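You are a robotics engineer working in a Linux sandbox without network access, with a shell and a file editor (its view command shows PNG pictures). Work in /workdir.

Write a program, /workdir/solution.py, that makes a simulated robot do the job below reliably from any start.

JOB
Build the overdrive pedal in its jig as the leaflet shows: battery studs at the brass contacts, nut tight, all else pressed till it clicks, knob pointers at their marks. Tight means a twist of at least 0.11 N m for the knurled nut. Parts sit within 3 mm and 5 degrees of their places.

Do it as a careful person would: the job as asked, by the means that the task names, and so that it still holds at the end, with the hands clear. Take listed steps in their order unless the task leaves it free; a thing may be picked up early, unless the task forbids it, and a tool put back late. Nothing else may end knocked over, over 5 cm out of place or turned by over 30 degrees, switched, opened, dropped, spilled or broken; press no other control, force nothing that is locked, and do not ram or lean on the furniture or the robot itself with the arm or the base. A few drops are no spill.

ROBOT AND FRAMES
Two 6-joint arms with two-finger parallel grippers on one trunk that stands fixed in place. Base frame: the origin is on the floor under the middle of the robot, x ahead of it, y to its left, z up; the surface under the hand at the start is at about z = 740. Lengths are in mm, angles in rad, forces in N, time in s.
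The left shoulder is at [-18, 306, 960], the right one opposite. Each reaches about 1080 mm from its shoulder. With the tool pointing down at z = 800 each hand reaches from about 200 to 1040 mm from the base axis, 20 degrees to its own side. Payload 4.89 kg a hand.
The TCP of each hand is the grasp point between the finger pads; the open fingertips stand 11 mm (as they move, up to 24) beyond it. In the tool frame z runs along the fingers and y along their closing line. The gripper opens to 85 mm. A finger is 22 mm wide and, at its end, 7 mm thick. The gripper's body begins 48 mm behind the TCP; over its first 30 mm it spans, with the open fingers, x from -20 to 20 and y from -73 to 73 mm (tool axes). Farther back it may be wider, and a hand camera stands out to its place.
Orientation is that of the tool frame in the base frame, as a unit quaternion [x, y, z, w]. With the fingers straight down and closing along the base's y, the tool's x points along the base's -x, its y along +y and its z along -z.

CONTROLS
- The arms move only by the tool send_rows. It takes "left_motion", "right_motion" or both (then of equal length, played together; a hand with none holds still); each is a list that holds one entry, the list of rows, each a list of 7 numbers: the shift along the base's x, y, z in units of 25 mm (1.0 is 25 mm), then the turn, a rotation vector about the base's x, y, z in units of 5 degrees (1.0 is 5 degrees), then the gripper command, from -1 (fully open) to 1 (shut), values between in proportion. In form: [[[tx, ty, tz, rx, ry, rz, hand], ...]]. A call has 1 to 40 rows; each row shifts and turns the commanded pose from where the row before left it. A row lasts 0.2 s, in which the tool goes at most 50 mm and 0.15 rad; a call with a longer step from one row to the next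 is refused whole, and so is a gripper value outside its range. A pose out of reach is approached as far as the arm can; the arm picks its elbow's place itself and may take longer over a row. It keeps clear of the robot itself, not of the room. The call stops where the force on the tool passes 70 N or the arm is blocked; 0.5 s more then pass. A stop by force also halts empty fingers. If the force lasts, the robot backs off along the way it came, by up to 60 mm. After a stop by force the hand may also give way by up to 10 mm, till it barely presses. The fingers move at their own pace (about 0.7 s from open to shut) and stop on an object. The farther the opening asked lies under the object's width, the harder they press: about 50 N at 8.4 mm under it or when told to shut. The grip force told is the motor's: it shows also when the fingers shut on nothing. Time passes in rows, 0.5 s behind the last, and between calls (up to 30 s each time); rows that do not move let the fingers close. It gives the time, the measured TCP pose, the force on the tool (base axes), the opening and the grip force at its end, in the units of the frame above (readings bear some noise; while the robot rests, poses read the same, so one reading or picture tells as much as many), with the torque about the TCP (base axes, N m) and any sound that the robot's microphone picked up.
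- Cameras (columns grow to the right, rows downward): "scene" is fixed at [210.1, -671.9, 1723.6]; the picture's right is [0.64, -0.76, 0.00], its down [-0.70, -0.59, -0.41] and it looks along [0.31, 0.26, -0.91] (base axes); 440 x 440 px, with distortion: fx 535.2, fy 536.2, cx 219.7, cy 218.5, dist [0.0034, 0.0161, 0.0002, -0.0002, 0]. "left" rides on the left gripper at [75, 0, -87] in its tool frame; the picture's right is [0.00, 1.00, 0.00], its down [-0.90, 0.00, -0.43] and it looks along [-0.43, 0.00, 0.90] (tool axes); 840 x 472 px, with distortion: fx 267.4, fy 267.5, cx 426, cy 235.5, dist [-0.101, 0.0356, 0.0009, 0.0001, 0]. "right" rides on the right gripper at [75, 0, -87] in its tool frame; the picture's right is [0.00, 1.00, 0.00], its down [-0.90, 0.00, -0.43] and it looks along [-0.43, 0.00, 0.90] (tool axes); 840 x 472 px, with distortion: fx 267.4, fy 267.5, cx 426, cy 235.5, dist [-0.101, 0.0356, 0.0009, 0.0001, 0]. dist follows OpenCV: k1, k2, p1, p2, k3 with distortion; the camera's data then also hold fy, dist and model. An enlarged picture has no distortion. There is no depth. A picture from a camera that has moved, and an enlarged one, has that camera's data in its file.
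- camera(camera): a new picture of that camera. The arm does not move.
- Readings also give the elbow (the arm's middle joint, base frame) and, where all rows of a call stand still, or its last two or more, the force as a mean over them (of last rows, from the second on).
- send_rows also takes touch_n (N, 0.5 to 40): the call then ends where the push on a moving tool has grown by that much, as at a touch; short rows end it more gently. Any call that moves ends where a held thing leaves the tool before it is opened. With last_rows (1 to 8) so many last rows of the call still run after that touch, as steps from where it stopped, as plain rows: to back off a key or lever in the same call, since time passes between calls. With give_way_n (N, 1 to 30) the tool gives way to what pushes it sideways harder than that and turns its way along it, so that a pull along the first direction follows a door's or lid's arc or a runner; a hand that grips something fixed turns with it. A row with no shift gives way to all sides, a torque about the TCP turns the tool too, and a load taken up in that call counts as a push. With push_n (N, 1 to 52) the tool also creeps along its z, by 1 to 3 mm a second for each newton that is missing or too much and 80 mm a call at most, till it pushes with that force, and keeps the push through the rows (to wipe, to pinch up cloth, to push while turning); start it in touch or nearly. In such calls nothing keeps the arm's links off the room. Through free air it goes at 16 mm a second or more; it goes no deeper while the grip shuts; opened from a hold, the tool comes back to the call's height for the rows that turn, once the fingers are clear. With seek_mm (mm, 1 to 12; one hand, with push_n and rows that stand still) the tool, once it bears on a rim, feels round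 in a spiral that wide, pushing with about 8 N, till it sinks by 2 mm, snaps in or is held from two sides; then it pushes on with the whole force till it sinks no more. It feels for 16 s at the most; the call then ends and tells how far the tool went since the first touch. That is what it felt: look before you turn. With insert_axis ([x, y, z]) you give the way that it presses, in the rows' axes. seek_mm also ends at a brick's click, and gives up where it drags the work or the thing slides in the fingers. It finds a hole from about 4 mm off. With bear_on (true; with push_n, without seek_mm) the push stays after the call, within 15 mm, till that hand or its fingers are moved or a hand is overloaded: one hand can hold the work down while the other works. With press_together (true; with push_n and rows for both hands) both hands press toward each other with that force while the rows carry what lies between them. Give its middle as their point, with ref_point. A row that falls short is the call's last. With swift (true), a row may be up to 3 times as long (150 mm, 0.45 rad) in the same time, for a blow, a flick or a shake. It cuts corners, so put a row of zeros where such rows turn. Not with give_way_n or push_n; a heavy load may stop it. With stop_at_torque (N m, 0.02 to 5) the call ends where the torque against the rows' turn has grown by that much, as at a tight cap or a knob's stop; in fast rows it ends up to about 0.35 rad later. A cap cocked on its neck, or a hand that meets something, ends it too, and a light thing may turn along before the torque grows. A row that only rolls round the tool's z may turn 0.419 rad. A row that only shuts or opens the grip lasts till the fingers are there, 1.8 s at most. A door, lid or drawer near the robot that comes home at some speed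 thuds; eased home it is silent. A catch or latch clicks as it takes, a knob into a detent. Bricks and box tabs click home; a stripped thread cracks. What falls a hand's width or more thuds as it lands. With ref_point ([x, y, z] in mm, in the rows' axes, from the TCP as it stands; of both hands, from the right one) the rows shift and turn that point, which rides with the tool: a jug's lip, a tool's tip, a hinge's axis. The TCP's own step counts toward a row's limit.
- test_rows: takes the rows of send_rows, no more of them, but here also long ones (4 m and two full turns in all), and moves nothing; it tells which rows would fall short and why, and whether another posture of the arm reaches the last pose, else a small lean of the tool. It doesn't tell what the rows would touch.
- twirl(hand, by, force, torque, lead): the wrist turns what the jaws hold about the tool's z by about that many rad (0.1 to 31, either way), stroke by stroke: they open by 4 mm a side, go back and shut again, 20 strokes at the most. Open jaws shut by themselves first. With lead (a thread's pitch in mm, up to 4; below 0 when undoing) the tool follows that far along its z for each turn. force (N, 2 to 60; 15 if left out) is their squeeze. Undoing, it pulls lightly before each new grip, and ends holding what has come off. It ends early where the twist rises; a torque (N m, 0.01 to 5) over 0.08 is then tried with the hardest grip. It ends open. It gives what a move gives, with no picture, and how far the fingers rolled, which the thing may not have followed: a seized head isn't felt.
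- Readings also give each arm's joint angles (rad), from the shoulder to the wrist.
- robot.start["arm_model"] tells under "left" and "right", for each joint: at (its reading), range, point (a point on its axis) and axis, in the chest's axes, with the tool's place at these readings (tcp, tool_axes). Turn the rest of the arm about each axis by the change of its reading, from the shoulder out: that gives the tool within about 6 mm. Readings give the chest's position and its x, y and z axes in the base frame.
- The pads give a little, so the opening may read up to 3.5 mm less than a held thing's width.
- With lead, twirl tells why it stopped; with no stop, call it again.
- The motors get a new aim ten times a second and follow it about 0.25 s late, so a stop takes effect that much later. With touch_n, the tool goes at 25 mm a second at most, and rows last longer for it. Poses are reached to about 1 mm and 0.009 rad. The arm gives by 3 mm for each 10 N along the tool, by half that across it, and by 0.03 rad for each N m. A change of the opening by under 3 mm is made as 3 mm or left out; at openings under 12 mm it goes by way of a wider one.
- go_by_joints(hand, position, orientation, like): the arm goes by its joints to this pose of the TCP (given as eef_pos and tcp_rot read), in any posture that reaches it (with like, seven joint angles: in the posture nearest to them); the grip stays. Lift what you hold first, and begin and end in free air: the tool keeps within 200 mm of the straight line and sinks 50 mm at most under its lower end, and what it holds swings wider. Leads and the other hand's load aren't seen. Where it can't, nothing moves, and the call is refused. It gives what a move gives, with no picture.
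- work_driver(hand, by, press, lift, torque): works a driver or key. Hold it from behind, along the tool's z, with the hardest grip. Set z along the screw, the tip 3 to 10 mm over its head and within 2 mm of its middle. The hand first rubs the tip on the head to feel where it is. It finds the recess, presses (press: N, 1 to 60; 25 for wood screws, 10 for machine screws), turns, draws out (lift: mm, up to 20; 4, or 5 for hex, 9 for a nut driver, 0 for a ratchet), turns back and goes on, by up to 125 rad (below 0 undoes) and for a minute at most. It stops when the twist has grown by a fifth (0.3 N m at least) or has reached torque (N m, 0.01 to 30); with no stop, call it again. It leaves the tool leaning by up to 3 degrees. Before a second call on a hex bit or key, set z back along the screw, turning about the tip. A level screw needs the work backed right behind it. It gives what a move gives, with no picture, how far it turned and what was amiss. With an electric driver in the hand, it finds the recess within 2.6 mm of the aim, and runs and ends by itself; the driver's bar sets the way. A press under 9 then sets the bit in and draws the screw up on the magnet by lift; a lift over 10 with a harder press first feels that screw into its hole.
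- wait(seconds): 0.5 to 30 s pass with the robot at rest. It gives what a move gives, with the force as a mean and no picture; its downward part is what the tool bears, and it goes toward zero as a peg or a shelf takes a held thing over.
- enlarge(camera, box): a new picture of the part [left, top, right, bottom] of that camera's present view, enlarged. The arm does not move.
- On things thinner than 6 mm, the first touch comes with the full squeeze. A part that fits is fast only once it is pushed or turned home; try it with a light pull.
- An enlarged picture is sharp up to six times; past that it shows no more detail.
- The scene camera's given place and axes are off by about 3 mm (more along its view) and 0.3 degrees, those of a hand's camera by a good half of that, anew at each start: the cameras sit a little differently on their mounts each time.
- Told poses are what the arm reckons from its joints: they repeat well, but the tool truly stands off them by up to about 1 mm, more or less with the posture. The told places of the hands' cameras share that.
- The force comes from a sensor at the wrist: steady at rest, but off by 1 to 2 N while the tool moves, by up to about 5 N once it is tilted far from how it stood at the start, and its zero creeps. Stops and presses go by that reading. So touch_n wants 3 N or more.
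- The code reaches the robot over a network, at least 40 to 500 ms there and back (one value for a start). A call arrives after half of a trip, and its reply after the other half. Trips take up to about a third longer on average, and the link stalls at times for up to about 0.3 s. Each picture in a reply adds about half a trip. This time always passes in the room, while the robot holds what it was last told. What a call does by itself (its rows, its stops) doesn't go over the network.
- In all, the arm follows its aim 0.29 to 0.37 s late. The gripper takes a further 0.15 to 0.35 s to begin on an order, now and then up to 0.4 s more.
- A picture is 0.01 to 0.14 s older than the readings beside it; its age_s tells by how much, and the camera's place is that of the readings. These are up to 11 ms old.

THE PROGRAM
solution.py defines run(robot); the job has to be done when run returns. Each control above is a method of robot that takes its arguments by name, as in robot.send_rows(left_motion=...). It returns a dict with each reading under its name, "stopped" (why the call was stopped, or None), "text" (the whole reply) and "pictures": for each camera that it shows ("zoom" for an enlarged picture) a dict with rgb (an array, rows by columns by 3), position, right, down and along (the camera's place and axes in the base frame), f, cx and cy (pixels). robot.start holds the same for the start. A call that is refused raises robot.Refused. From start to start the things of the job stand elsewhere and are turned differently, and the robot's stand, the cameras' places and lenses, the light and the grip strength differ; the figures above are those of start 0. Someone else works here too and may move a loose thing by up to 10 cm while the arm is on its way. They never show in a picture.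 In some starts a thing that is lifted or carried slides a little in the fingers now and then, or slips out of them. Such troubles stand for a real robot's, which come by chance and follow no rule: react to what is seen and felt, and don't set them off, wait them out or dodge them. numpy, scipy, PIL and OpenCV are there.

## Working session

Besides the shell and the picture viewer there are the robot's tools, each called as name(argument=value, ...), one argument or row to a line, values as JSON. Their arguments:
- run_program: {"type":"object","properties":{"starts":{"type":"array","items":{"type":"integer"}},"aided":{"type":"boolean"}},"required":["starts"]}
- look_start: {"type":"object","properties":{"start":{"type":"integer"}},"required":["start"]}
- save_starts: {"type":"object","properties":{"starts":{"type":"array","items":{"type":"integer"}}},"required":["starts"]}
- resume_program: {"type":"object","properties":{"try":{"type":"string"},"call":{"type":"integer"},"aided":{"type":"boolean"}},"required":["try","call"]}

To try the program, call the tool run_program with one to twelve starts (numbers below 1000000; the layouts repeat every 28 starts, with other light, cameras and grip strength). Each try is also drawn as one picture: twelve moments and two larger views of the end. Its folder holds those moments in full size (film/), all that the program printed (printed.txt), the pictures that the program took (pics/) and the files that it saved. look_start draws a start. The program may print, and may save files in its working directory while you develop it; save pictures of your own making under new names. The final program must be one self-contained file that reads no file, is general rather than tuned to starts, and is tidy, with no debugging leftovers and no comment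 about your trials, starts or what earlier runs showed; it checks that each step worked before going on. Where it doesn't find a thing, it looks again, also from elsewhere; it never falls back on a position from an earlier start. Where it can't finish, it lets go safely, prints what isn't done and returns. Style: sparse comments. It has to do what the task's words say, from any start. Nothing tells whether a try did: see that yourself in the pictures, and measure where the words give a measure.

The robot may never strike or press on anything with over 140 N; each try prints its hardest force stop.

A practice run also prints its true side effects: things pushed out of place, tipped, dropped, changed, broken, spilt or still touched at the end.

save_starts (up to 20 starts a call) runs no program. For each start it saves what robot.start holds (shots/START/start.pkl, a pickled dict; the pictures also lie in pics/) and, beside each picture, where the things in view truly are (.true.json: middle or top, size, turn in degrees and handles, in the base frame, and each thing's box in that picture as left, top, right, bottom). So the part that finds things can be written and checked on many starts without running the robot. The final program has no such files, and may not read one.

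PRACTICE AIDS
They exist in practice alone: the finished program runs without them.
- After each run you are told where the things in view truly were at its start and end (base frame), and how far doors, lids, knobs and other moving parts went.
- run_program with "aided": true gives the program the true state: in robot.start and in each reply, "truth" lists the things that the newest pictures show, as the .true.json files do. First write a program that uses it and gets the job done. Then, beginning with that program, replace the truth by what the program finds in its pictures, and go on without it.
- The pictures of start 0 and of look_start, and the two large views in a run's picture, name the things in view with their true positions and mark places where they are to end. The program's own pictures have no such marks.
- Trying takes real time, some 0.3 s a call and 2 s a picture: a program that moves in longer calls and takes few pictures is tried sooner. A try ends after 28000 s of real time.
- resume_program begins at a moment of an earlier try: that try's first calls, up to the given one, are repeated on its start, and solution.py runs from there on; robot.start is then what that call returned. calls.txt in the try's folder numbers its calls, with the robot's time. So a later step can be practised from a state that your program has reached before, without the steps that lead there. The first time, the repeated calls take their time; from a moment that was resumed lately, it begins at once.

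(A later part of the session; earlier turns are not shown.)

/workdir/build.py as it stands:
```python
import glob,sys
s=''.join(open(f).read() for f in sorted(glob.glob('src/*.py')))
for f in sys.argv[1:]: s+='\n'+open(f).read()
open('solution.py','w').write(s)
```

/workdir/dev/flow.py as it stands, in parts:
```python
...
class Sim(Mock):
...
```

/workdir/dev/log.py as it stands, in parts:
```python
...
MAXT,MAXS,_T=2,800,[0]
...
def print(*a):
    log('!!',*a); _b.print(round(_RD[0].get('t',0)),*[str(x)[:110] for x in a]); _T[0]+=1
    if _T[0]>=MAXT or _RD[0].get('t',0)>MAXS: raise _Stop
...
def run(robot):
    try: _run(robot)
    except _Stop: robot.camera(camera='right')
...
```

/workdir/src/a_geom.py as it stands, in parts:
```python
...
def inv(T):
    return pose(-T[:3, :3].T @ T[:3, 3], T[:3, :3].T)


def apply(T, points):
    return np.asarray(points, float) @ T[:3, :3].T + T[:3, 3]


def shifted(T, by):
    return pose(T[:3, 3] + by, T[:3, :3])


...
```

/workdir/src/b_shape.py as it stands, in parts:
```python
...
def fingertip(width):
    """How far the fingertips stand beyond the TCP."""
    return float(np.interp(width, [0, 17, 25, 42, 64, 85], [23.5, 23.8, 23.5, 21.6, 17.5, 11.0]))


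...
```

```bash
cd /workdir && cat src/g_grasp.py dev/flow.py dev/log.py dev/mock.py
```

```text
# ---------------------------------------------------------------- choosing grasps

class Grasp:
    """A way to hold a part. tool is the tool's pose in the part's frame, pick its pose on the bench."""

    def __init__(self, arm, closing, approach, tip, width, where):
        axes = np.column_stack([np.cross(closing, approach), closing, approach])
        self.arm, self.width = arm, width
        self.tool = pose(tip - approach * fingertip(width), axes)
        self.pick = where @ self.tool
        self.opening = self.release = None


def closings(part):
    """Each closing line of a part, both ways round, with the width, the middle and points of its faces."""
    for line, width, middle, halves in part.pinches:
        face = np.array(list(itertools.product(*(np.linspace(-h, h, 2 * int(min(h, 7)) + 1) for h in halves))))
        headings = heading(part.pose[2]) + np.arange(90, 450, 15) * DEG
        for closing in map(level, headings) if part.round else (line, -line):
            yield closing, width, np.array(middle, float), face


def upward(T):
    """The steepest way up that slides between the pads."""
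    return unit(Z - T[:3, 1] * T[2, 1])


class Planner(Scout):
    """Chooses how to take a part: straight to its seat, or first to a better place and attitude."""

    def __init__(self, robot):
        super().__init__(robot)
        self.random, self.setbacks = np.random.default_rng(0), 0

    def whim(self):
        """Noise for the scores, so that a plan that failed is not bound to be chosen again."""
        return self.random.normal() * min(self.setbacks, 3) * 0.5

    def room(self, arm, T, width, lift=50, slack=0.0):
        """The most room that the fingers can have on both sides at a pose, and the opening for it (None: no room)."""
        best = 0.0, None
        if arm.kin.reaches(T) and arm.kin.reaches(shifted(T, upward(T) * lift)):
            hand = hand_balls(width)
            balls = np.vstack([np.column_stack([apply(T, hand[:, :3]), hand[:, 3]]), arm.kin.balls(T)])
            for spare in (4.5, 6.5, 8.5, 10.5) if (self.gaps(balls[:, :3]) - balls[:, 3]).min() > 7 else ():
                opening = width + spare + slack
                points = apply(T, finger_points(opening) + Z * (fingertip(width) - fingertip(opening)))
                gap, beside = self.gaps(np.vstack([points, points + Z * 2.5])).reshape(2, -1).min(1)
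                if gap > 0.5 and min(spare / 2, beside) > max(best[0], 1.2):
                    best = min(spare / 2, beside), opening
        return best

    def to_seat(self, part, arm):
        """The best grasp from above that also has room at the seat, with the part's pose on the plate."""
        best = -np.inf, None
        for closing, width, middle, face in closings(part):
            if closing[2] or abs(part.pose[2, :3] @ closing) > 0.3 or part.pose[2, 2] < 0.7:
                continue
            side = np.cross(Z, closing)
            half = (face @ side).max()
            offsets = np.linspace(-1, 1, 7) * max(0.6 * half, 11 - half) if half else [0]
            for along, higher in itertools.product(offsets, (0, 1.5)):
                grasp = Grasp(arm, closing, -Z, middle * (1, 1, 0) + side * along + Z * (part.tip + higher), width, part.pose)
                picking, grasp.opening = self.room(arm, grasp.pick, width)
                for seat in part.seats(grasp) if picking else ():
                    place = self.plate @ seat @ grasp.tool
                    placing, release = self.room(arm, place, width, part.lead_in + 30)
                    if placing:
                        rolls = np.diff([arm.kin.inverse(T)[5] for T in (arm.aim, grasp.pick, place)])
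                        score = min(picking, 4) + min(placing, 4) + self.whim()
                        score -= 0.1 * abs(along) + 0.6 * higher + 0.15 * np.abs(rolls).sum()
                        if score > best[0]:
                            best, grasp.release = (score, (grasp, seat)), max(release - 2, width + 4.5)
        return best[1]

    def turnings(self, part):
        """Grasps from any side: the worth of each place for the fingertips, and what is to point up when let go."""
        points, up, small = part.shape.points, part.pose[2, :3], part.radius < 30
        across, deep = (g.reshape(-1, 1) for g in np.meshgrid(np.arange(-15, 15.1, 1.25), np.arange(-4, 12.1, 0.8)))
        for closing, width, middle, face in closings(part):
            normal = X if closing[2] else Z
            side = np.cross(normal, closing)
            goals = [goal for goal in (normal, -normal, side, -side) if goal[2] > 0.5 or (goal[2] == 0 and up[2] < 0.5)]
            for a in np.arange(0, 360, 6) * DEG if abs(closing @ up) < 0.5 else ():
                approach = rot(closing * a) @ normal
                if approach @ up > -0.3 or (not small and approach[2] > -0.75):
                    continue
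                wide = np.cross(closing, approach)
                tips = middle + across * wide + deep * approach
                held = (np.abs(face @ wide - across) < 10.2) & (face @ approach < deep - 0.7)
                count = held.sum(1, keepdims=True) + 1e-9
                hold = np.sqrt(12 * np.maximum(held @ face ** 2 / count - (held @ face / count) ** 2, 0).sum(1))
                firm = np.minimum(hold, 9) + 0.5 * np.log(count[:, 0] / count.max()) - 0.03 * np.abs(across[:, 0])
                for goal in goals:
                    steady = 0.55 * small * np.arctan2(np.ptp(points @ np.cross(closing, goal)), np.ptp(points @ goal))
                    for share in np.linspace(-1, 1, 7) if small else [0]:
                        then = rot(closing * share * steady) @ goal
                        above = np.min([tips @ v - 11 * abs(wide @ v) - (points @ v).min() for v in (up, then)], axis=0)
                        usable = (above > 0.9) & (hold > 3.5)
                        if usable.any() and approach @ then < -0.3:
                            cost = 20 * (goal[2] == 0) + 2.5 * share ** 2 + self.whim()
                            cost += angle(approach, -up) ** 2 + angle(approach, -then) ** 2
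                            worths = firm + 0.6 * np.minimum(above, 4) - cost
                            yield worths[usable], tips[usable], closing, approach, width, then

    def free_spots(self, part, arm):
        """Points of the mat within easy reach and with room around them for a part, those near the jig first."""
        ring = np.array([level(a * 30 * DEG) * r * (part.radius + 18) + Z * 6 for a in range(12) for r in (0.3, 0.65, 1)])
        spots = [(x, y, 0) for x, y in itertools.product(range(-270, 271, 30), range(-110, 71, 30))
                 if abs(x) < MAT_X[1] - part.radius and abs(y + 20) < 130 - part.radius]
        spots.sort(key=lambda spot: np.hypot(spot[0], spot[1] + 80) + 30 * self.whim())
        return [spot for spot in apply(self.jig, spots)
                if np.linalg.norm((spot - arm.kin.base)[:2]) < 880 and self.gaps(spot + ring, part).min() > 5][:8]

    def landing(self, part, grasp, then, spots):
        """A pose on the mat, with the given direction up, in which the hand has room to leave the part."""
        R = swing(then, Z)
        first = heading(grasp.pick[:3, 1]) - heading(R @ grasp.tool[:3, 1])
        for spot, step in itertools.product(spots, sorted(range(-5, 7), key=abs)):
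            P = pose(spot, rot(Z * (first + step * 30 * DEG)) @ R)
            P = shifted(P, -(P[:3, :3] @ part.shape.centre) * (1, 1, 0) - Z * (part.shape.points @ then).min())
            if self.room(grasp.arm, P @ grasp.tool, grasp.width, slack=2)[0] > 2:
                return P
        return None

    def takings(self, part, arm, worths, tips, closing, approach, width):
        """For one direction of the hand, the grasps with the most room: as the part lies, or levelling it."""
        corners = np.array(list(itertools.product((-11.5, 0, 11.5), np.array([-8, 0, 8]) + width / 2 + 3, (0, -8))))
        corners = np.vstack([corners, corners * (1, -1, 1)]) @ (np.cross(closing, approach), closing, approach)
        line = part.pose[:3, :3] @ closing
        levelled = turn(rotvec(swing(line, line * (1, 1, 0))), part.centre) @ part.pose
        for where, slack in [(part.pose, 0)] + [(levelled, abs(line[2]) * 30)] * bool(0.08 < abs(line[2]) < 0.4):
            if arm.kin.reaches(Grasp(arm, closing, approach, tips[0], width, where).pick, 0):
                gaps = self.gaps(apply(where, (tips[:, None] + corners).reshape(-1, 3)), part).reshape(len(tips), -1).min(1)
                scores = np.where(gaps > 0.6, worths - 0.7 * np.maximum(2.5 - gaps, 0) - 0.4 * slack, -np.inf)
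                grasp = Grasp(arm, closing, approach, tips[scores.argmax()], width, where)
                yield scores.max(), grasp, slack

    def to_mat(self, part, arm):
        """The best way to set a part down in the open and nearer to upright: its worth, the grasp and the new pose."""
        spots, hopeless, best = self.free_spots(part, arm), set(), (-np.inf, None, None)
        for worths, tips, closing, approach, width, then in sorted(self.turnings(part), key=lambda t: -t[0].max()):
            better = worths > best[0] + 0.3
            lean = round(angle_about(closing, -then, approach) / (3 * DEG))
            if lean in hopeless or not better.any():
                continue
            for score, grasp, slack in self.takings(part, arm, worths[better], tips[better], closing, approach, width):
                grasp.opening = self.room(arm, grasp.pick, width, slack=slack)[1] if score > best[0] else None
                if grasp.opening:
                    P = self.landing(part, grasp, then, spots)
                    if P is None:
                        hopeless.add(lean)
                    else:
                        best = score, grasp, P
        return best


# runs solution.run on a crude mock (perception replaced by the truth) to catch plain errors.  usage: ./py dev/flow.py N..
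import os; os.makedirs('/workdir/tmp/flow',exist_ok=True); os.chdir('/workdir/tmp/flow')
import solution as S
from dev.world import *
from dev.mock import Mock
class Sim(Mock):
    def __init__(s,n):
        super().__init__(n); s.start['pictures']={k:dict(v,rgb=v['rgb']*0) for k,v in s.start['pictures'].items()}
        s.J=true_jig(n); s.parts=kit(); true_parts(n,s.parts); s.held=None; s.turned=0; s.r['text']=''; s.home=set()
        s.arms={a:Arm(s,a,s.r) for a in ('left','right')}; s.nn=n
    def reply(s,stopped=None,text=''): return dict(s.r,stopped=stopped,text=text,pictures={})
    def wait(s,seconds): s.r['t']+=seconds; return s.reply()
    def send_rows(s,touch_n=None,push_n=None,stop_at_torque=None,seek_mm=None,**k):
        (key,(rows,)),=k.items(); side=key[:-7]; A=s.arms[side]; text=''; stopped=None
        assert 1<=len(rows)<=40
        for row in rows:
            T=A.tool; spin=np.array(row[3:6])*5*DEG; sh=25*np.array(row[:3])
            roll=np.linalg.norm(np.cross(spin,T[:3,2]))<0.01 and np.linalg.norm(sh)<1e-6
            assert np.linalg.norm(sh)<=50 and np.linalg.norm(spin)<=(0.419 if roll else 0.15),row
            T=pose(T[:3,3]+sh,rot(spin)@T[:3,:3]); w=42.5*(1-row[6])
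            if s.held and w>s.held[2]:
                p=s.held[0]; P=p.pose; s.held=None
                if np.linalg.norm((P-s.J@p.seat)[:2,3])>3:
                    P=turn(rotvec(swing(P[:3,:3]@p.rest(P),Z)),p.centre)@P; p.pose=shifted(P,Z*(751-apply(P,p.shape.points)[:,2].min()))
            if not s.held and w==0 and A.width>1:
                for p in s.parts:
                    tip=apply(inv(p.pose),apply(T,Z*fingertip(A.width)))
                    for line,pw,mid,halves in p.pinches:
                        c=(inv(p.pose)@T)[:3,1]
                        if (p.round or abs(c@line)>.9) and pw<A.width<pw+22 and abs((tip-mid)@c)<3 and np.linalg.norm(tip-mid)<p.radius+8 and (p.name not in s.home): s.held=(p,inv(T)@p.pose,pw)
            if s.held:
                p,H,w=s.held; off=inv(s.J@p.seat)@T@H
                if np.linalg.norm(off[:2,3])<2:
                    if p.name=='nut' and off[2,3]<12: s.turned+=spin@T[:3,2]
                    floor=p.catch if p.name not in s.home else 0
                    if p.name=='nut': floor=max(9-s.turned*1.5/6.283,0)
                    if push_n and push_n>25 and p.name not in s.home: s.home.add(p.name); text='heard: snap'; floor=0
                    if off[2,3]<floor or (push_n and push_n>3): T=shifted(T,Z*(floor-off[2,3])); stopped='touch' if touch_n else None
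                    if p.name=='nut':
                        s.r[side+'_moment']=[0,0,max(0,s.turned-37.4)*.6]
                        if stop_at_torque and s.turned>37.5: stopped='torque'
                p.pose=T@H
            else:
                s.r[side+'_moment']=[0,0,0]
                if push_n and push_n>50 and 'board' not in s.home: s.home.add('board'); text='heard: snap'
            s.r[side+'_eef_pos']=T[:3,3]; s.r[side+'_tcp_rot']=Rotation.from_matrix(T[:3,:3]).as_quat(); s.r[side+'_grip_width']=w; s.r['t']+=0.2
            q=A.kin.inverse(T); assert q is not None; s.r[side+'_joint angles']=list(q)
            if stopped: break
        s.r['t']+=0.8
        return s.reply(stopped,text)
    def camera(s,camera,box=None):
        A=s.arms[camera]; C=A.tool@A.told_mount; p=dict(s.start['pictures'][camera],position=C[:3,3],right=C[:3,0],down=C[:3,1],along=C[:3,2])
        if box: assert 0<=box[0]<box[2]<=840 and 0<=box[1]<box[3]<=472,box
        return dict(text='',stopped=None,pictures={camera:p,'zoom':p})
    enlarge=camera
def locate(B,views):
    for p,q in zip(B.parts,W.parts):
        if not p.fitted: p.pose,p.doubt=q.pose.copy(),2.
S.Scout.locate=locate
S.Scout.match=lambda B,p,*a:(9,W.parts[B.parts.index(p)].pose.copy())
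S.support=lambda *a,**k:(.6,99); S.find_mat=lambda v:W.J; S.find_leaflet=lambda v,j:true_leaflet(W.nn)
for n in map(int,sys.argv[1:]):
    W=Sim(n); t0=time.time(); S.run(W); print('layout',n,'cpu %.0f'%(time.time()-t0))

# ---- development logging
import time as _time, builtins as _b
_LOG=open('log.txt','w',buffering=1)
_RD=[{}]; _N=[0]; _PIC=[0]; _TRUTH={}
_LONG=dict(zip(['board','chip','battery','cover','nut','cap','red knob','blue knob','yellow knob'],['circuit board','amplifier chip','block battery','pedal cover','knurled nut','foot switch cap','red knob','blue knob','yellow knob']))
def log(*a): _b.print(*a,file=_LOG)
MAXT,MAXS,_T=2,800,[0]
class _Stop(BaseException): pass
def print(*a):
    log('!!',*a); _b.print(round(_RD[0].get('t',0)),*[str(x)[:110] for x in a]); _T[0]+=1
    if _T[0]>=MAXT or _RD[0].get('t',0)>MAXS: raise _Stop
_run=run
def run(robot):
    try: _run(robot)
    except _Stop: robot.camera(camera='right')
def show(T): return 'None' if T is None else f'{np.round(T[:3,3],2).tolist()} yaw {np.degrees(heading(T[:3,0])):.1f} tilt {np.degrees(angle(T[:3,2],Z)):.1f}'
def _tr(p):
    t=_TRUTH.get(_LONG[p.name]); return '' if t is None else f" TRUE {t['centre']} yaw {t['yaw']} tilt {t['tilt']}"
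_call=Arm.call
def _logged(self,control,**k):
    r=_call(self,control,**k); _N[0]+=1; _RD[0]=self.readings
    for t in r.get('truth',[]): _TRUTH[t['name']]=t
    if r.get('pictures'): _PIC[0]+=1
    rows=k.get(self.side+'_motion',[[]])[0]
    more=' | '.join(l.replace('the force on the tool changed by as much as was asked','TOUCH').split('; the commanded')[0][:140] for l in r['text'].split('\n') if l and not l.startswith(('left','right','chest','t:','truth','zoom')))
    T=self.tool
    if self.readings['t']>MAXS: print('out of time')
    log(f"   #{_N[0]} t{self.readings['t']:.1f} {self.side[0]} {control}", len(rows) or '', {a:b for a,b in k.items() if 'motion' not in a} or '',
        *([] if r.get('pictures') else [np.round(T[:3,3],1).tolist(), f'lean {np.degrees(angle(T[:3,2],-Z)):.0f} q6 {self.wrist:.2f} F', self.force.tolist(), f'M {self.twist:.2f} w {self.width}', more]))
    return r
Arm.call=_logged
def _wrap(cls,name,after):
    f=getattr(cls,name)
    def g(self,*a,**k):
        t0=_time.process_time(); log('>',name,*[x.name for x in a if isinstance(x,Part)]); r=f(self,*a,**k); log('<',name,f'cpu {_time.process_time()-t0:.1f}',after(self,r,*a)); return r
    setattr(cls,name,g)
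def _where(p): return 'None' if p.pose is None else f'{np.round(p.centre,1).tolist()}'+show(p.pose).split(']')[1]
def _g(g): return 'None' if g is None else f'{g.arm.side} w {g.width} open {g.opening:.1f} tool {show(g.tool)} pick lean {np.degrees(angle(g.pick[:3,2],-Z)):.0f}'
_wrap(Scout,'find_jig',lambda s,r,*a:show(s.jig))
_wrap(Scout,'calibrate',lambda s,r,*a:show(s.plate)+' mount '+str(np.round((s.arm.mount-s.arm.told_mount)[:3,3],2)))
_wrap(Scout,'locate',lambda s,r,*a:'leaflet '+show(s.leaflet)+''.join(f'\n      {p.name} {_where(p)}{_tr(p)}' for p in s.parts if not p.fitted))
_wrap(Scout,'close_look',lambda s,r,p:f'{r} {_where(p)}{_tr(p)}')
_wrap(Planner,'to_seat',lambda s,r,*a:_g(r and r[0]))
_wrap(Planner,'to_mat',lambda s,r,*a:f'{r[0]:.1f} {_g(r[1])} -> {show(r[2])}')
_wrap(Builder,'pick',lambda s,r,*a:show(s.held))
_wrap(Builder,'put_down',lambda s,r,*a:_where(s.part))
_wrap(Builder,'sight_held',lambda s,r:f'{r} {show(s.held)} centre {np.round(apply(s.arm.tool@s.held,s.part.shape.centre),1)}{_tr(s.part)}')
_wrap(Builder,'sight_plate',lambda s,r,*a:show(s.plate))
_wrap(Builder,'lower',lambda s,r,seat:show(inv(s.plate@seat)@s.arm.tool@s.held))
_wrap(Builder,'press',lambda s,r,*a:r)
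_wrap(Builder,'screw',lambda s,r,*a:r)
_wrap(Builder,'sits',lambda s,r,p,*a:f'{r}{_tr(p)}')
_wrap(Builder,'recover',lambda s,r:'')
_support,_depth=support,[0]
def support(shape,T,views,others=(),within=0.3):
    r=_support(shape,T,views,others,within)
    import sys as _s
    who=_s._getframe(1).f_code.co_name
    if who in ('close_look','pick','sits','find_jig','sight_held'): log(f'      support in {who}: {r[0]:.2f} of {r[1]} at',show(T))
    return r
# kinematic stand-in for the robot: perfect tracking, blank pictures
import pickle,numpy as np,copy
from scipy.spatial.transform import Rotation as Ro
from dev.truth import all_truth
class Mock:
    class Refused(Exception): pass
    def __init__(s,n):
        s.start=pickle.load(open(f'/workdir/shots/{n}/start.pkl','rb')); s.r={k:v for k,v in s.start.items() if k!='pictures'}
        T=all_truth()[n]; s.start['truth']=[dict(v,name=k) for k,v in T.items()]; s.n=0
    def send_rows(s,**k):
        for side in ('left','right'):
            for row in k.get(side+'_motion',[[]])[0]:
                assert np.linalg.norm(row[:3])<=2.001 and (np.linalg.norm(row[3:6])*np.pi/36<=0.1501 or np.linalg.norm(row[:3])<1e-6),row
                s.r[side+'_eef_pos']=np.array(s.r[side+'_eef_pos'])+25*np.array(row[:3])
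                s.r[side+'_tcp_rot']=(Ro.from_rotvec(np.array(row[3:6])*np.pi/36)*Ro.from_quat(s.r[side+'_tcp_rot'])).as_quat()
                s.r[side+'_grip_width']=42.5*(1-row[6]); s.r['t']+=0.2
        s.r['t']=round(s.r['t']+0.7,1); s.n+=1
        return dict(s.r)
    def camera(s,camera): return dict(s.r,pictures={camera:s.start['pictures'][camera],'zoom':s.start['pictures'][camera]})
    def enlarge(s,camera,box): return s.camera(camera)
```

```bash
cd /workdir && cat src/a_geom.py src/b_shape.py src/b_sparts.py
```

```text
"""Builds the overdrive pedal: finds each part with the hand cameras, sets it upright if need be, and fits it."""
import itertools

import cv2
import numpy as np
from scipy import ndimage
from scipy.spatial.transform import Rotation

X, Y, Z = np.eye(3)
DEG = np.pi / 180


class Trouble(Exception):
    """A step did not work out."""


# ---------------------------------------------------------------- poses (4 x 4 matrices)

def unit(v):
    return np.asarray(v, float) / (np.linalg.norm(v) + 1e-12)


def pose(position=(0, 0, 0), rotation=None):
    T = np.eye(4)
    T[:3, 3] = position
    if rotation is not None:
        T[:3, :3] = rotation
    return T


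def rot(vector):
    return cv2.Rodrigues(np.asarray(vector, float))[0]


def rotvec(R):
    return Rotation.from_matrix(R[:3, :3]).as_rotvec()


def turn(vector, about=(0, 0, 0)):
    R = rot(vector)
    return pose(about - R @ about, R)


def flat(x, y, z, yaw=0.0):
    return pose((x, y, z), rot(Z * yaw))


def inv(T):
    return pose(-T[:3, :3].T @ T[:3, 3], T[:3, :3].T)


def apply(T, points):
    return np.asarray(points, float) @ T[:3, :3].T + T[:3, 3]


def shifted(T, by):
    return pose(T[:3, 3] + by, T[:3, :3])


def angle(a, b):
    return float(np.arccos(np.clip(unit(a) @ unit(b), -1, 1)))


def angle_about(axis, a, b):
    return float(np.arctan2(axis @ np.cross(a, b), a @ b - (a @ axis) * (b @ axis)))


def swing(a, b):
    """The smallest rotation that takes direction a to direction b."""
    axis = np.cross(a, b)
    if np.linalg.norm(axis) < 1e-9:
        axis = np.cross(a, X if abs(unit(a)[0]) < 0.9 else Y)
    return rot(unit(axis) * angle(a, b))


def wrap(a):
    return (a + np.pi) % (2 * np.pi) - np.pi


def heading(v):
    return float(np.arctan2(v[1], v[0]))


def level(a):
    return np.array([np.cos(a), np.sin(a), 0.0])


def hand_axes(yaw, lean=0.0):
    """Fingers down, the camera looking toward yaw; a positive lean lowers the camera's side."""
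    return rot(Z * yaw) @ rot(-Y * lean) @ np.diag([-1.0, 1.0, -1.0])


# ---------------------------------------------------------------- shapes

class Shape:
    """Boxes and upright cylinders that hide what is behind them, and the edges that pictures show."""

    def __init__(self, step=2.0):
        self.step, self.face = step, np.zeros(3)
        self.boxes, self.rounds, self.flanks = np.zeros((0, 2, 3)), np.zeros((0, 5)), []
        self.points, self.tangents, self.faces = np.zeros((3, 0, 3))

    def _add(self, points, tangents, faces=None):
        self.points = np.vstack([self.points, points])
        self.tangents = np.vstack([self.tangents, np.broadcast_to(tangents, points.shape)])
        self.faces = np.vstack([self.faces, np.broadcast_to(self.face if faces is None else faces, points.shape)])
        return self

    def on(self, face):
        """What is added next is drawn on a face that looks this way, and is not seen at a grazing angle."""
        self.face = np.array(face, float)
        return self

    def _along(self, length, least):
        count = max(least, int(length / self.step + 0.513))
        return (np.arange(count)[:, None] + 0.5) / count

    def line(self, a, b):
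        a, b = np.array(a, float), np.array(b, float)
        return self._add(a + (b - a) * self._along(np.linalg.norm(b - a), 1), unit(b - a))

    def outline(self, corners, z):
        for a, b in zip(corners, corners[1:] + corners[:1]):
            self.line((*a, z), (*b, z))
        return self

    def rectangle(self, xs, ys, z):
        return self.outline([(xs[0], ys[0]), (xs[1], ys[0]), (xs[1], ys[1]), (xs[0], ys[1])], z)

    def circle(self, x, y, r, z):
        a = 2 * np.pi * self._along(2 * np.pi * r, 8)
        return self._add(np.hstack([x + r * np.cos(a), y + r * np.sin(a), z + 0 * a]),
                         np.hstack([-np.sin(a), np.cos(a), 0 * a]))

    def block(self, xs, ys, zs):
        self.boxes = np.vstack([self.boxes, np.sort(np.transpose([xs, ys, zs]), axis=0)[None]])
        return self

    def box(self, xs, ys, zs, foot=True):
        for x, y in itertools.product(xs, ys):
            self.line((x, y, zs[0]), (x, y, zs[1]))
        if foot:
            self.rectangle(xs, ys, zs[0])
        return self.rectangle(xs, ys, zs[1]).block(xs, ys, zs)

    def cylinder(self, x, y, r, zs, bevel=0.0, foot=True):
        self.rounds = np.vstack([self.rounds, (x, y, r, zs[0], zs[1] - bevel)])
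        self.flanks.append((x, y, r, zs[0] + (zs[1] - bevel - zs[0]) * self._along(zs[1] - bevel - zs[0], 1)))
        if foot:
            self.circle(x, y, r, zs[0])
        if bevel:
            self.rounds = np.vstack([self.rounds, (x, y, r - bevel, zs[1] - bevel, zs[1])])
            self.circle(x, y, r - bevel, zs[1])
        return self.circle(x, y, r, zs[1] - bevel)

    def include(self, other, at):
        """Adds another shape, shifted but not turned."""
        x, y, z = at
        self.boxes = np.vstack([self.boxes, other.boxes + at])
        self.rounds = np.vstack([self.rounds, other.rounds + (x, y, 0, z, z)])
        self.flanks += [(a + x, b + y, r, heights + z) for a, b, r, heights in other.flanks]
        return self._add(other.points + at, other.tangents, other.faces)

    def edges(self, eye):
        """Edge points and their tangents, with the outlines of the cylinders as seen from eye."""
        shown = self.faces @ unit(eye - self.points[0]) >= 0.25 * self.faces.any(axis=1)
        points = [self.points[shown]]
        for x, y, r, heights in self.flanks:
            dx, dy = eye[0] - x, eye[1] - y
            if np.hypot(dx, dy) > 1.5 * r:
                for side in (-1, 1):
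                    a = np.arctan2(dy, dx) + side * np.arccos(r / np.hypot(dx, dy))
                    points.append((x + r * np.cos(a), y + r * np.sin(a), 0) + heights * Z)
        points = np.vstack(points)
        return points, np.vstack([self.tangents[shown], np.tile(Z, (len(points) - shown.sum(), 1))])

    def hides(self, points, eye, grow=-0.06):
        ray = eye - points
        ray[np.abs(ray) < 1e-6] = 1e-6
        hidden = np.zeros(len(points), bool)
        if len(self.boxes):
            a = (self.boxes[:, None, 0] - grow - points) / ray
            b = (self.boxes[:, None, 1] + grow - points) / ray
            hidden |= (np.maximum(np.minimum(a, b).max(2), 0) < np.minimum(np.maximum(a, b).min(2), 1)).any(0)
        if len(self.rounds):
            x, y, r, low, high = self.rounds.T[:, :, None]
            dx, dy, square = points[:, 0] - x, points[:, 1] - y, ray[:, 0] ** 2 + ray[:, 1] ** 2
            middle = -(dx * ray[:, 0] + dy * ray[:, 1]) / square
            half = np.sqrt(np.maximum(middle ** 2 - (dx * dx + dy * dy - (r + grow) ** 2) / square, 0))
            a, b = (low - grow - points[:, 2]) / ray[:, 2], (high + grow - points[:, 2]) / ray[:, 2]
            enter = np.maximum(np.maximum(middle - half, np.minimum(a, b)), 0)
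            hidden |= (enter < np.minimum(np.minimum(middle + half, np.maximum(a, b)), 1)).any(0)
        return hidden

    @property
    def bounds(self):
        return self.points.min(0), self.points.max(0)

    @property
    def centre(self):
        return sum(self.bounds) / 2

    def distance(self, points):
        """How far each point is from the solids (from their common box, if far); negative inside."""
        low, high = self.bounds
        result = np.linalg.norm(np.maximum(np.maximum(low - points, points - high), 0), axis=1)
        near = result < 15
        points, gaps = points[near], []
        if len(self.boxes):
            out = np.maximum(self.boxes[:, None, 0] - points, points - self.boxes[:, None, 1])
            gaps.append(np.linalg.norm(np.maximum(out, 0), axis=2) + np.minimum(out.max(2), 0))
        if len(self.rounds):
            x, y, r, low, high = self.rounds.T[:, :, None]
            a = np.hypot(points[:, 0] - x, points[:, 1] - y) - r
            b = np.maximum(low - points[:, 2], points[:, 2] - high)
            gaps.append(np.hypot(np.maximum(a, 0), np.maximum(b, 0)) + np.minimum(np.maximum(a, b), 0))
        result[near] = np.vstack(gaps).min(0)
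        return result


def fingertip(width):
    """How far the fingertips stand beyond the TCP."""
    return float(np.interp(width, [0, 17, 25, 42, 64, 85], [23.5, 23.8, 23.5, 21.6, 17.5, 11.0]))


def gripper_shape(width):
    shape, tip, half = Shape(), fingertip(width), width / 2
    for s in (-1, 1):
        shape.block((-11, 11), (s * half, s * (half + 7.5)), (tip - 38, tip))
        shape.block((-8, 8), (s * half, s * (half + 14)), (tip - 38, tip - 14))
        shape.block((-19, 19), (s * half, s * (half + 32)), (-60, tip - 38))
    return shape.block((-38, 38), (-45, 45), (-150, -50))


def finger_points(width):
    points = [(x, s * (width / 2 + part * (7.5 + 0.42 * up)), fingertip(width) - up)
              for s in (-1, 1) for up in (0, 3, 6, 10, 15, 21, 28, 37) for x in (-11, -5.5, 0, 5.5, 11)
              for part in ((0, 0.5, 1) if up == 0 or abs(x) == 11 else (0, 1))]
    return np.array(points)


def hand_balls(width):
    """Balls (x, y, z, radius) that fill the hand behind its fingers, with its camera and plug."""
    side = max(width / 2 + 24, 50)
    links = [(x, s * y, z, 10) for s in (-1, 1) for x in (-9, 9)
             for y, z in ((width / 2 + 15, fingertip(width) - 46), (width / 2 + 22, -40), (side, -56), (side, -72))]
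    body = [(0, 0, z, 42) for z in (-92, -112, -132, -152)]
    camera = [(x, y, z, 15) for y in (-8, 8) for x, z in ((80, -92), (66, -98), (84, -106), (50, -112))]
    plug = [(x, y, -135, 18) for x in (-45, -58) for y in (-10, 10)]
    return np.array(links + body + camera + plug)


# ---------------------------------------------------------------- the kit
# Jig frame: origin on the mat under the base plate's middle, y toward the knobs, x toward the brass contacts.

TABLE = 740.0
MAT_X, MAT_Y, MAT_THICK = (-330, 330), (-145, 105), 11.0
LEAFLET = (210, 96.5, 265)
SHAFTS = {'red': (-15, 46), 'blue': (15, 46), 'yellow': (0, 20)}
SWITCH = (0, -17.5)
BARS = [((-150.3, -110), (y, y + 6.1), (0, 6.3)) for y in (-17.7, 32.4)]
LETTERING = Shape().rectangle((-70, 70), (-140, -125), 0)


def plate_shape():
    s = Shape(3.0).rectangle((-28, 28), (-63, 63), 4.5).block((-28, 28), (-63, 63), (0, 4.5))
    for x, y in itertools.product((-18, 18), (-22, 28)):
        s.cylinder(x, y, 3.5, (4.5, 12)).cylinder(x, y, 1.75, (12, 17.8), foot=False)
    for y in (-50.3, -37.4):
        s.box((23.5, 24.9), (y - 3.9, y + 3.9), (4.5, 15.4))
    s.rectangle((-14.9, 14.9), (-53.7, -33.9), 5.1).box((-14.9, 14.9), (-30, -27.2), (4.5, 8.8))
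    return s.box((-24.8, -23.6), (-53.7, -33.9), (4.5, 10)).block((-20, 20), (-60.2, -57.6), (4.5, 8.4))


def jig_shape():
    s = Shape(3.0)
    for a, b in itertools.product((-1, 1), (-1, 1)):
        corner = [(35, 70), (14, 70), (14, 63.8), (28.8, 63.8), (28.8, 47), (35, 47)]
        s.outline([(a * x, b * y) for x, y in corner], 4.4)
        s.line((a * 35, b * 70, 0), (a * 14, b * 70, 0)).line((a * 35, b * 70, 0), (a * 35, b * 47, 0))
        s.block((a * 14, a * 35), (b * 63.8, b * 70), (0, 4.4)).block((a * 28.8, a * 35), (b * 47, b * 70), (0, 4.4))
    return s


def mat_outline():
    return Shape(8.0).rectangle((-326.8, 326.8), (-143, 101.8), 0)


def mat_shape():
    s = mat_outline().block(MAT_X, MAT_Y, (-MAT_THICK, 0)).include(jig_shape(), (0, 0, 0))
    return s.box(*BARS[0]).box(*BARS[1])


def leaflet_shape():
    s = Shape(10.0)
    corners = [(-210, -LEAFLET[1], 0), (210, -LEAFLET[1], 0), (210, 0, LEAFLET[2]), (-210, 0, LEAFLET[2])]
    for a, b in zip(corners, corners[1:] + corners[:1]):
        s.line(a, b)
    return s


def board_shape():
    s = Shape(2.5).rectangle((-23, 23), (-26.1, 54.8), 2.1).block((-23, 23), (-26.1, 54.8), (0, 2.1))
    for a in (-1, 1):
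        s.circle(a * 18, -22, 2.35, 2.1).circle(a * 18, 28, 2.35, 2.1).cylinder(a * 19, 15, 2.45, (2.1, 8.3))
    for x, y in SHAFTS.values():
        s.cylinder(x, y, 7.8, (2.1, 17.9), 0.9, foot=False).cylinder(x, y, 3.1, (17.9, 34), 1.1, foot=False)
    s.box((-9, 9), (-26.5, -8.5), (2.1, 18)).box((-10.5, 10.5), (-4.7, 7.3), (2.1, 7.2))
    return s.cylinder(*SWITCH, 5.85, (18, 30.4), 0.9).cylinder(*SWITCH, 4.25, (30.4, 43.1), 1.1, foot=False)


def chip_shape():
    s = Shape(1.2).box((-10, 10), (-4.45, 4.45), (0, 9))
    for x, y in itertools.product(np.arange(-3, 4) * 2.54, (-4.6, 4.6)):
        s.on(unit(Y * y)).line((x - 0.68, y, 0.9), (x - 0.68, y, 5.2)).line((x + 0.68, y, 0.9), (x + 0.68, y, 5.2))
        s.line((x - 0.68, y, 5.2), (x + 0.68, y, 5.2)).line((x - 0.68, y, 0.9), (x + 0.68, y, 0.9))
    return s


def battery_shape():
    s = Shape(2.0).box((-21.9, 21.9), (-12.85, 12.85), (0.3, 16.4)).line((9.7, -12, 17), (9.7, 12, 17))
    for a in (-1, 1):
        s.line((9.7, a * 13, 1), (9.7, a * 13, 16)).line((a * 1.15 - 0.1, -5, 17), (a * 4.9 - 0.1, 5.2, 17))
    return s


def cover_shape():
    s = Shape(3.0).box((-28, 28), (-63, 63), (0, 28)).circle(*SWITCH, 6.5, 28)
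    for x, y in SHAFTS.values():
        s.circle(x, y, 3.7, 28).circle(x, y, 6, 28).circle(x, y, 10.3, 28)
        s.rectangle((x - 0.85, x + 0.85), (y + 10.3, y + 14.5), 28)
    return s


def nut_shape():
    return Shape(1.2).cylinder(0, 0, 12.5, (0, 9)).circle(0, 0, 6.25, 9).circle(0, 0, 7.3, 0)


def cap_shape():
    return Shape(1.2).cylinder(0, 0, 10.55, (0, 12), 1.2).circle(0, 0, 5.6, 0)


def knob_body():
    return Shape(1.2).cylinder(0, 0, 8.15, (0, 15.9), 0.8).circle(0, 0, 8.15, 11.9).circle(0, 0, 4.3, 0)


def knob_shape():
    s = knob_body()
    s.step = 0.6
    s.rectangle((-1.05, 1.05), (0.4, 8.6), 16.6)
    return s.line((-1.05, 8.6, 3), (-1.05, 8.6, 16.6)).line((1.05, 8.6, 3), (1.05, 8.6, 16.6))
```

```bash
cd /workdir && python3 - <<'E'
s=open('dev/flow.py').read()
s=s.replace("""                s.r[side+'_moment']=[0,0,0]
""","""                s.r[side+'_moment']=[0,0,0]
                if touch_n and 20<w<30:
                    b=s.parts[0]; off=apply(inv(s.J@b.seat),apply(T,Z*fingertip(w)))
                    if np.linalg.norm(off[:2])<5 and off[2]<2.8: T=shifted(T,Z*(2.8-off[2])); stopped='touch'
""")
s=s.replace("""W=Sim(n); t0=time.time(); S.run(W); print('layout',n,'cpu %.0f'%(time.time()-t0))""","""W=Sim(n); t0=time.time(); S._T[0]=0; S.MAXT=4; S.MAXS=2000; S.run(W); __import__('builtins').print('layout',n,'cpu %.0f'%(time.time()-t0))""")
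open('dev/flow.py','w').write(s)
E
python3 build.py dev/log.py && time ./py dev/flow.py 1 7 9 11; cat src/c_fit.py
```

```text
387 the pedal is built
layout 1 cpu 12
402 the pedal is built
layout 7 cpu 14
449 the pedal is built
layout 9 cpu 17
493 the pedal is built
layout 11 cpu 20
# ---------------------------------------------------------------- fitting shapes to pictures

def camera_pose(picture):
    axes = np.transpose([picture['right'], picture['down'], picture['along']])
    return pose(picture['position'], Rotation.from_matrix(axes).as_matrix())


def sample(image, uv):
    """Bilinear values of an image at pixel positions (..., 2)."""
    grid = np.asarray(uv, np.float32)
    values = cv2.remap(image, grid if grid.ndim == 3 else grid[None], None, cv2.INTER_LINEAR)
    return values if grid.ndim == 3 else values[0]


class View:
    """An undistorted picture with the poses of its camera and hand."""

    def __init__(self, picture, camera, tool, width):
        self.rgb, self.f = picture['rgb'], picture['f']
        self.middle = np.array([picture['cx'], picture['cy']]) - 0.5
        self.camera, self.tool, self.gripper = camera, tool, gripper_shape(width)
        self.levels = {}

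    @property
    def eye(self):
        return self.camera[:3, 3]

    def project(self, points):
        local = (points - self.eye) @ self.camera[:3, :3]
        depth = np.maximum(local[..., 2], 1.0)
        return local[..., :2] / depth[..., None] * self.f + self.middle, depth

    def rays(self, uv):
        return np.concatenate([(uv - self.middle) / self.f, np.ones_like(uv[..., :1])], -1) @ self.camera[:3, :3].T

    def shows(self, points, others=()):
        uv, _ = self.project(points)
        seen = np.all((uv > 3) & (uv < np.array(self.rgb.shape[1::-1]) - 4), axis=1)
        points = points + 0.012 * (self.eye - points)
        for shape, T in [(self.gripper, self.tool), *others]:
            back = inv(T)
            seen &= ~shape.hides(apply(back, points), apply(back, self.eye), 0.5)
        return seen

    def colours(self, points):
        return sample(self.rgb, self.project(points)[0]).astype(float)

    def gradients(self, level):
        """Colour structure tensor at half the size for each level, in units of the picture's grain."""
        if level not in self.levels:
            image = np.log(self.rgb.astype(np.float32) + 30)
            for _ in range(level):
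                image = cv2.pyrDown(image)
            image = cv2.GaussianBlur(image, (0, 0), 1.0 if level == 0 else 0.6)
            gx, gy = cv2.Sobel(image, -1, 1, 0) / 8, cv2.Sobel(image, -1, 0, 1) / 8
            tensor = cv2.merge([cv2.transform(g, np.ones((1, 3))) for g in (gx * gx, gx * gy, gy * gy)])
            grain = np.sqrt(np.median(tensor[::3, ::3, 0] + tensor[::3, ::3, 2]))
            self.levels[level] = tensor / (2 * grain + 0.008) ** 2
        return self.levels[level]

    def edge_strength(self, uv, normals, level):
        """From 0 to 1: how clearly an edge with the given normal runs through each pixel position."""
        J = sample(self.gradients(level), uv / 2 ** level)
        nx, ny = normals[:, None, 0], normals[:, None, 1]
        across = np.maximum(J[..., 0] * nx * nx + 2 * J[..., 1] * nx * ny + J[..., 2] * ny * ny, 0)
        along = np.maximum(J[..., 0] + J[..., 2] - across, 0)
        strength = np.maximum(np.sqrt(across) - 1.5 * np.sqrt(along), 0)
        return strength / (strength + 1.5)


def whole_view(picture, tool, width):
    f, cx, cy = picture['f'], picture['cx'] - 0.5, picture['cy'] - 0.5
    lens, plain = (np.array([[f, 0, cx], [0, fy, cy], [0, 0, 1]]) for fy in (picture.get('fy', f), f))
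    rgb = cv2.undistort(picture['rgb'], lens, np.array(picture.get('dist', np.zeros(4))), None, plain)
    return View(dict(picture, rgb=rgb), camera_pose(picture), tool, width)


class Trace:
    """The edges of a shape that one view can see."""

    def __init__(self, view, shape, T, others=(), thin=1):
        eye = apply(inv(T), view.eye)
        points, tangents = (a[::thin] for a in shape.edges(eye))
        steep = np.abs(tangents @ unit(eye - points.mean(0))) > 0.94
        seen = ~steep & ~shape.hides(points, eye) & view.shows(apply(T, points), others)
        self.view, self.points, self.tangents = view, points[seen], tangents[seen]

    def lay(self, T):
        self.world = apply(T, self.points)
        self.uv, depth = self.view.project(self.world)
        self.scale = self.view.f / depth
        along = self.view.project(self.world + self.tangents @ T[:3, :3].T * 0.1)[0] - self.uv
        self.normals = along[:, ::-1] * (1, -1) / (np.linalg.norm(along, axis=1, keepdims=True) + 1e-9)

    def search(self, T, reach):
        """For each point the offset (mm) to the best edge within reach, and that edge's strength."""
        self.lay(T)
        steps = np.linspace(-reach, reach, 17)
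        level = int(np.clip(np.round(np.log2(reach / 8 * self.scale.mean())), 0, 3))
        strength = self.view.edge_strength(
            self.uv[:, None] + self.normals[:, None] * (steps * self.scale[:, None])[..., None], self.normals, level)
        left, mid, right = strength[:, :-2], strength[:, 1:-1], strength[:, 2:]
        peaks = mid * ((mid >= left) & (mid > right))
        best = np.arange(len(mid)), np.argmax(peaks * np.exp(-1.5 * (steps[1:-1] / reach) ** 2), axis=1)
        between = 0.5 * (left[best] - right[best]) / np.minimum(left[best] - 2 * mid[best] + right[best], -1e-6)
        return steps[best[1] + 1] + np.clip(between, -0.5, 0.5) * reach / 8, peaks[best]

    def pull(self):
        """How far each point moves along its normal, in mm, for a shift of the point in space."""
        local = (self.uv - self.view.middle) / self.view.f
        return np.column_stack([self.normals, -(self.normals * local).sum(1)]) @ self.view.camera[:3, :3].T


def trust(offset, strength, reach):
    return strength ** 2 / (1 + (offset / (0.35 * reach)) ** 2) ** 2


def fit(shape, T, views, reaches, others=(), prior=None, thin=1):
    """Moves a shape onto its edges in the views. prior: a pose, and spreads of shift and turn in the given axes."""
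    centre = shape.points.mean(0)
    anchor, spread, axes = prior or (T, (20, 20, 20, 0.4, 0.4, 0.4), np.eye(3))
    frame = np.kron(np.eye(2), axes)
    stiffness = frame @ np.diag(1 / np.square(spread)) @ frame.T
    for reach in reaches:
        traces = [t for t in (Trace(v, shape, T, others, thin) for v in views) if len(t.points) > 3]
        for _ in range(3):
            pivot = apply(T, centre)
            H = stiffness.copy()
            g = stiffness @ np.r_[apply(anchor, centre) - pivot, rotvec(anchor @ inv(T))]
            for trace in traces:
                offset, strength = trace.search(T, reach)
                pull = trace.pull()
                J = np.hstack([pull, np.cross(trace.world - pivot, pull)])
                weighted = J.T * trust(offset, strength, reach * 1.5) * thin / (0.5 * reach) ** 2
                H += weighted @ J
                g += weighted @ offset
            step = np.linalg.solve(H, g) * 1.2
            T = shifted(turn(step[3:], pivot) @ T, step[:3])
    return T


def support(shape, T, views, others=(), within=0.3):
    """The mean strength of the edges that lie where the shape has them, and how many points were tried."""
    found = [np.zeros(0)]
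    for trace in (Trace(v, shape, T, others) for v in views):
        if len(trace.points):
            offset, strength = trace.search(T, 3 * within)
            found.append(strength * np.exp(-0.5 * (offset / within) ** 2))
    found = np.concatenate(found)
    return float(found.sum() / max(len(found), 10)), len(found)


def adjust_mount(shape, T, views, mount):
    """Fits the camera's seat on the hand together with the pose of a shape on the mat, seen from several sides."""
    change = np.zeros(6)
    stiffness = np.diag(1 / np.square([20, 20, 0.5, 0.003, 0.003, 0.3, 1.7, 1.7, 4, 0.003, 0.003, 0.003]))
    for reach in (5, 5, 5, 4, 4, 3, 3, 2, 2, 2, 1.2, 1.2, 1.2, 0.8, 0.8):
        astray = np.r_[0, 0, T[2, 3] - TABLE - MAT_THICK, -rotvec(swing(T[:3, 2], Z)), change]
        H, g = stiffness.copy(), -stiffness @ astray
        for view in views:
            trace = Trace(view, shape, T)
            if len(trace.points) > 3:
                offset, strength = trace.search(T, reach)
                pull, R = trace.pull(), view.camera[:3, :3]
                J = np.hstack([pull, np.cross(trace.world - T[:3, 3], pull),
                               -pull @ R, -np.cross(trace.world - view.eye, pull) @ R])
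                weighted = J.T * trust(offset, strength, reach * 1.5) / max(reach, 1.5) ** 2
                H += weighted @ J
                g += weighted @ offset
        step = np.linalg.solve(H, g)
        T = shifted(turn(step[3:6], T[:3, 3]) @ T, step[:3])
        change += step[6:]
        seat = mount @ pose(change[:3], rot(change[3:]))
        for view in views:
            view.camera = view.tool @ seat
    return T, seat


real	1m4.041s
user	1m2.873s
sys	0m1.408s
```

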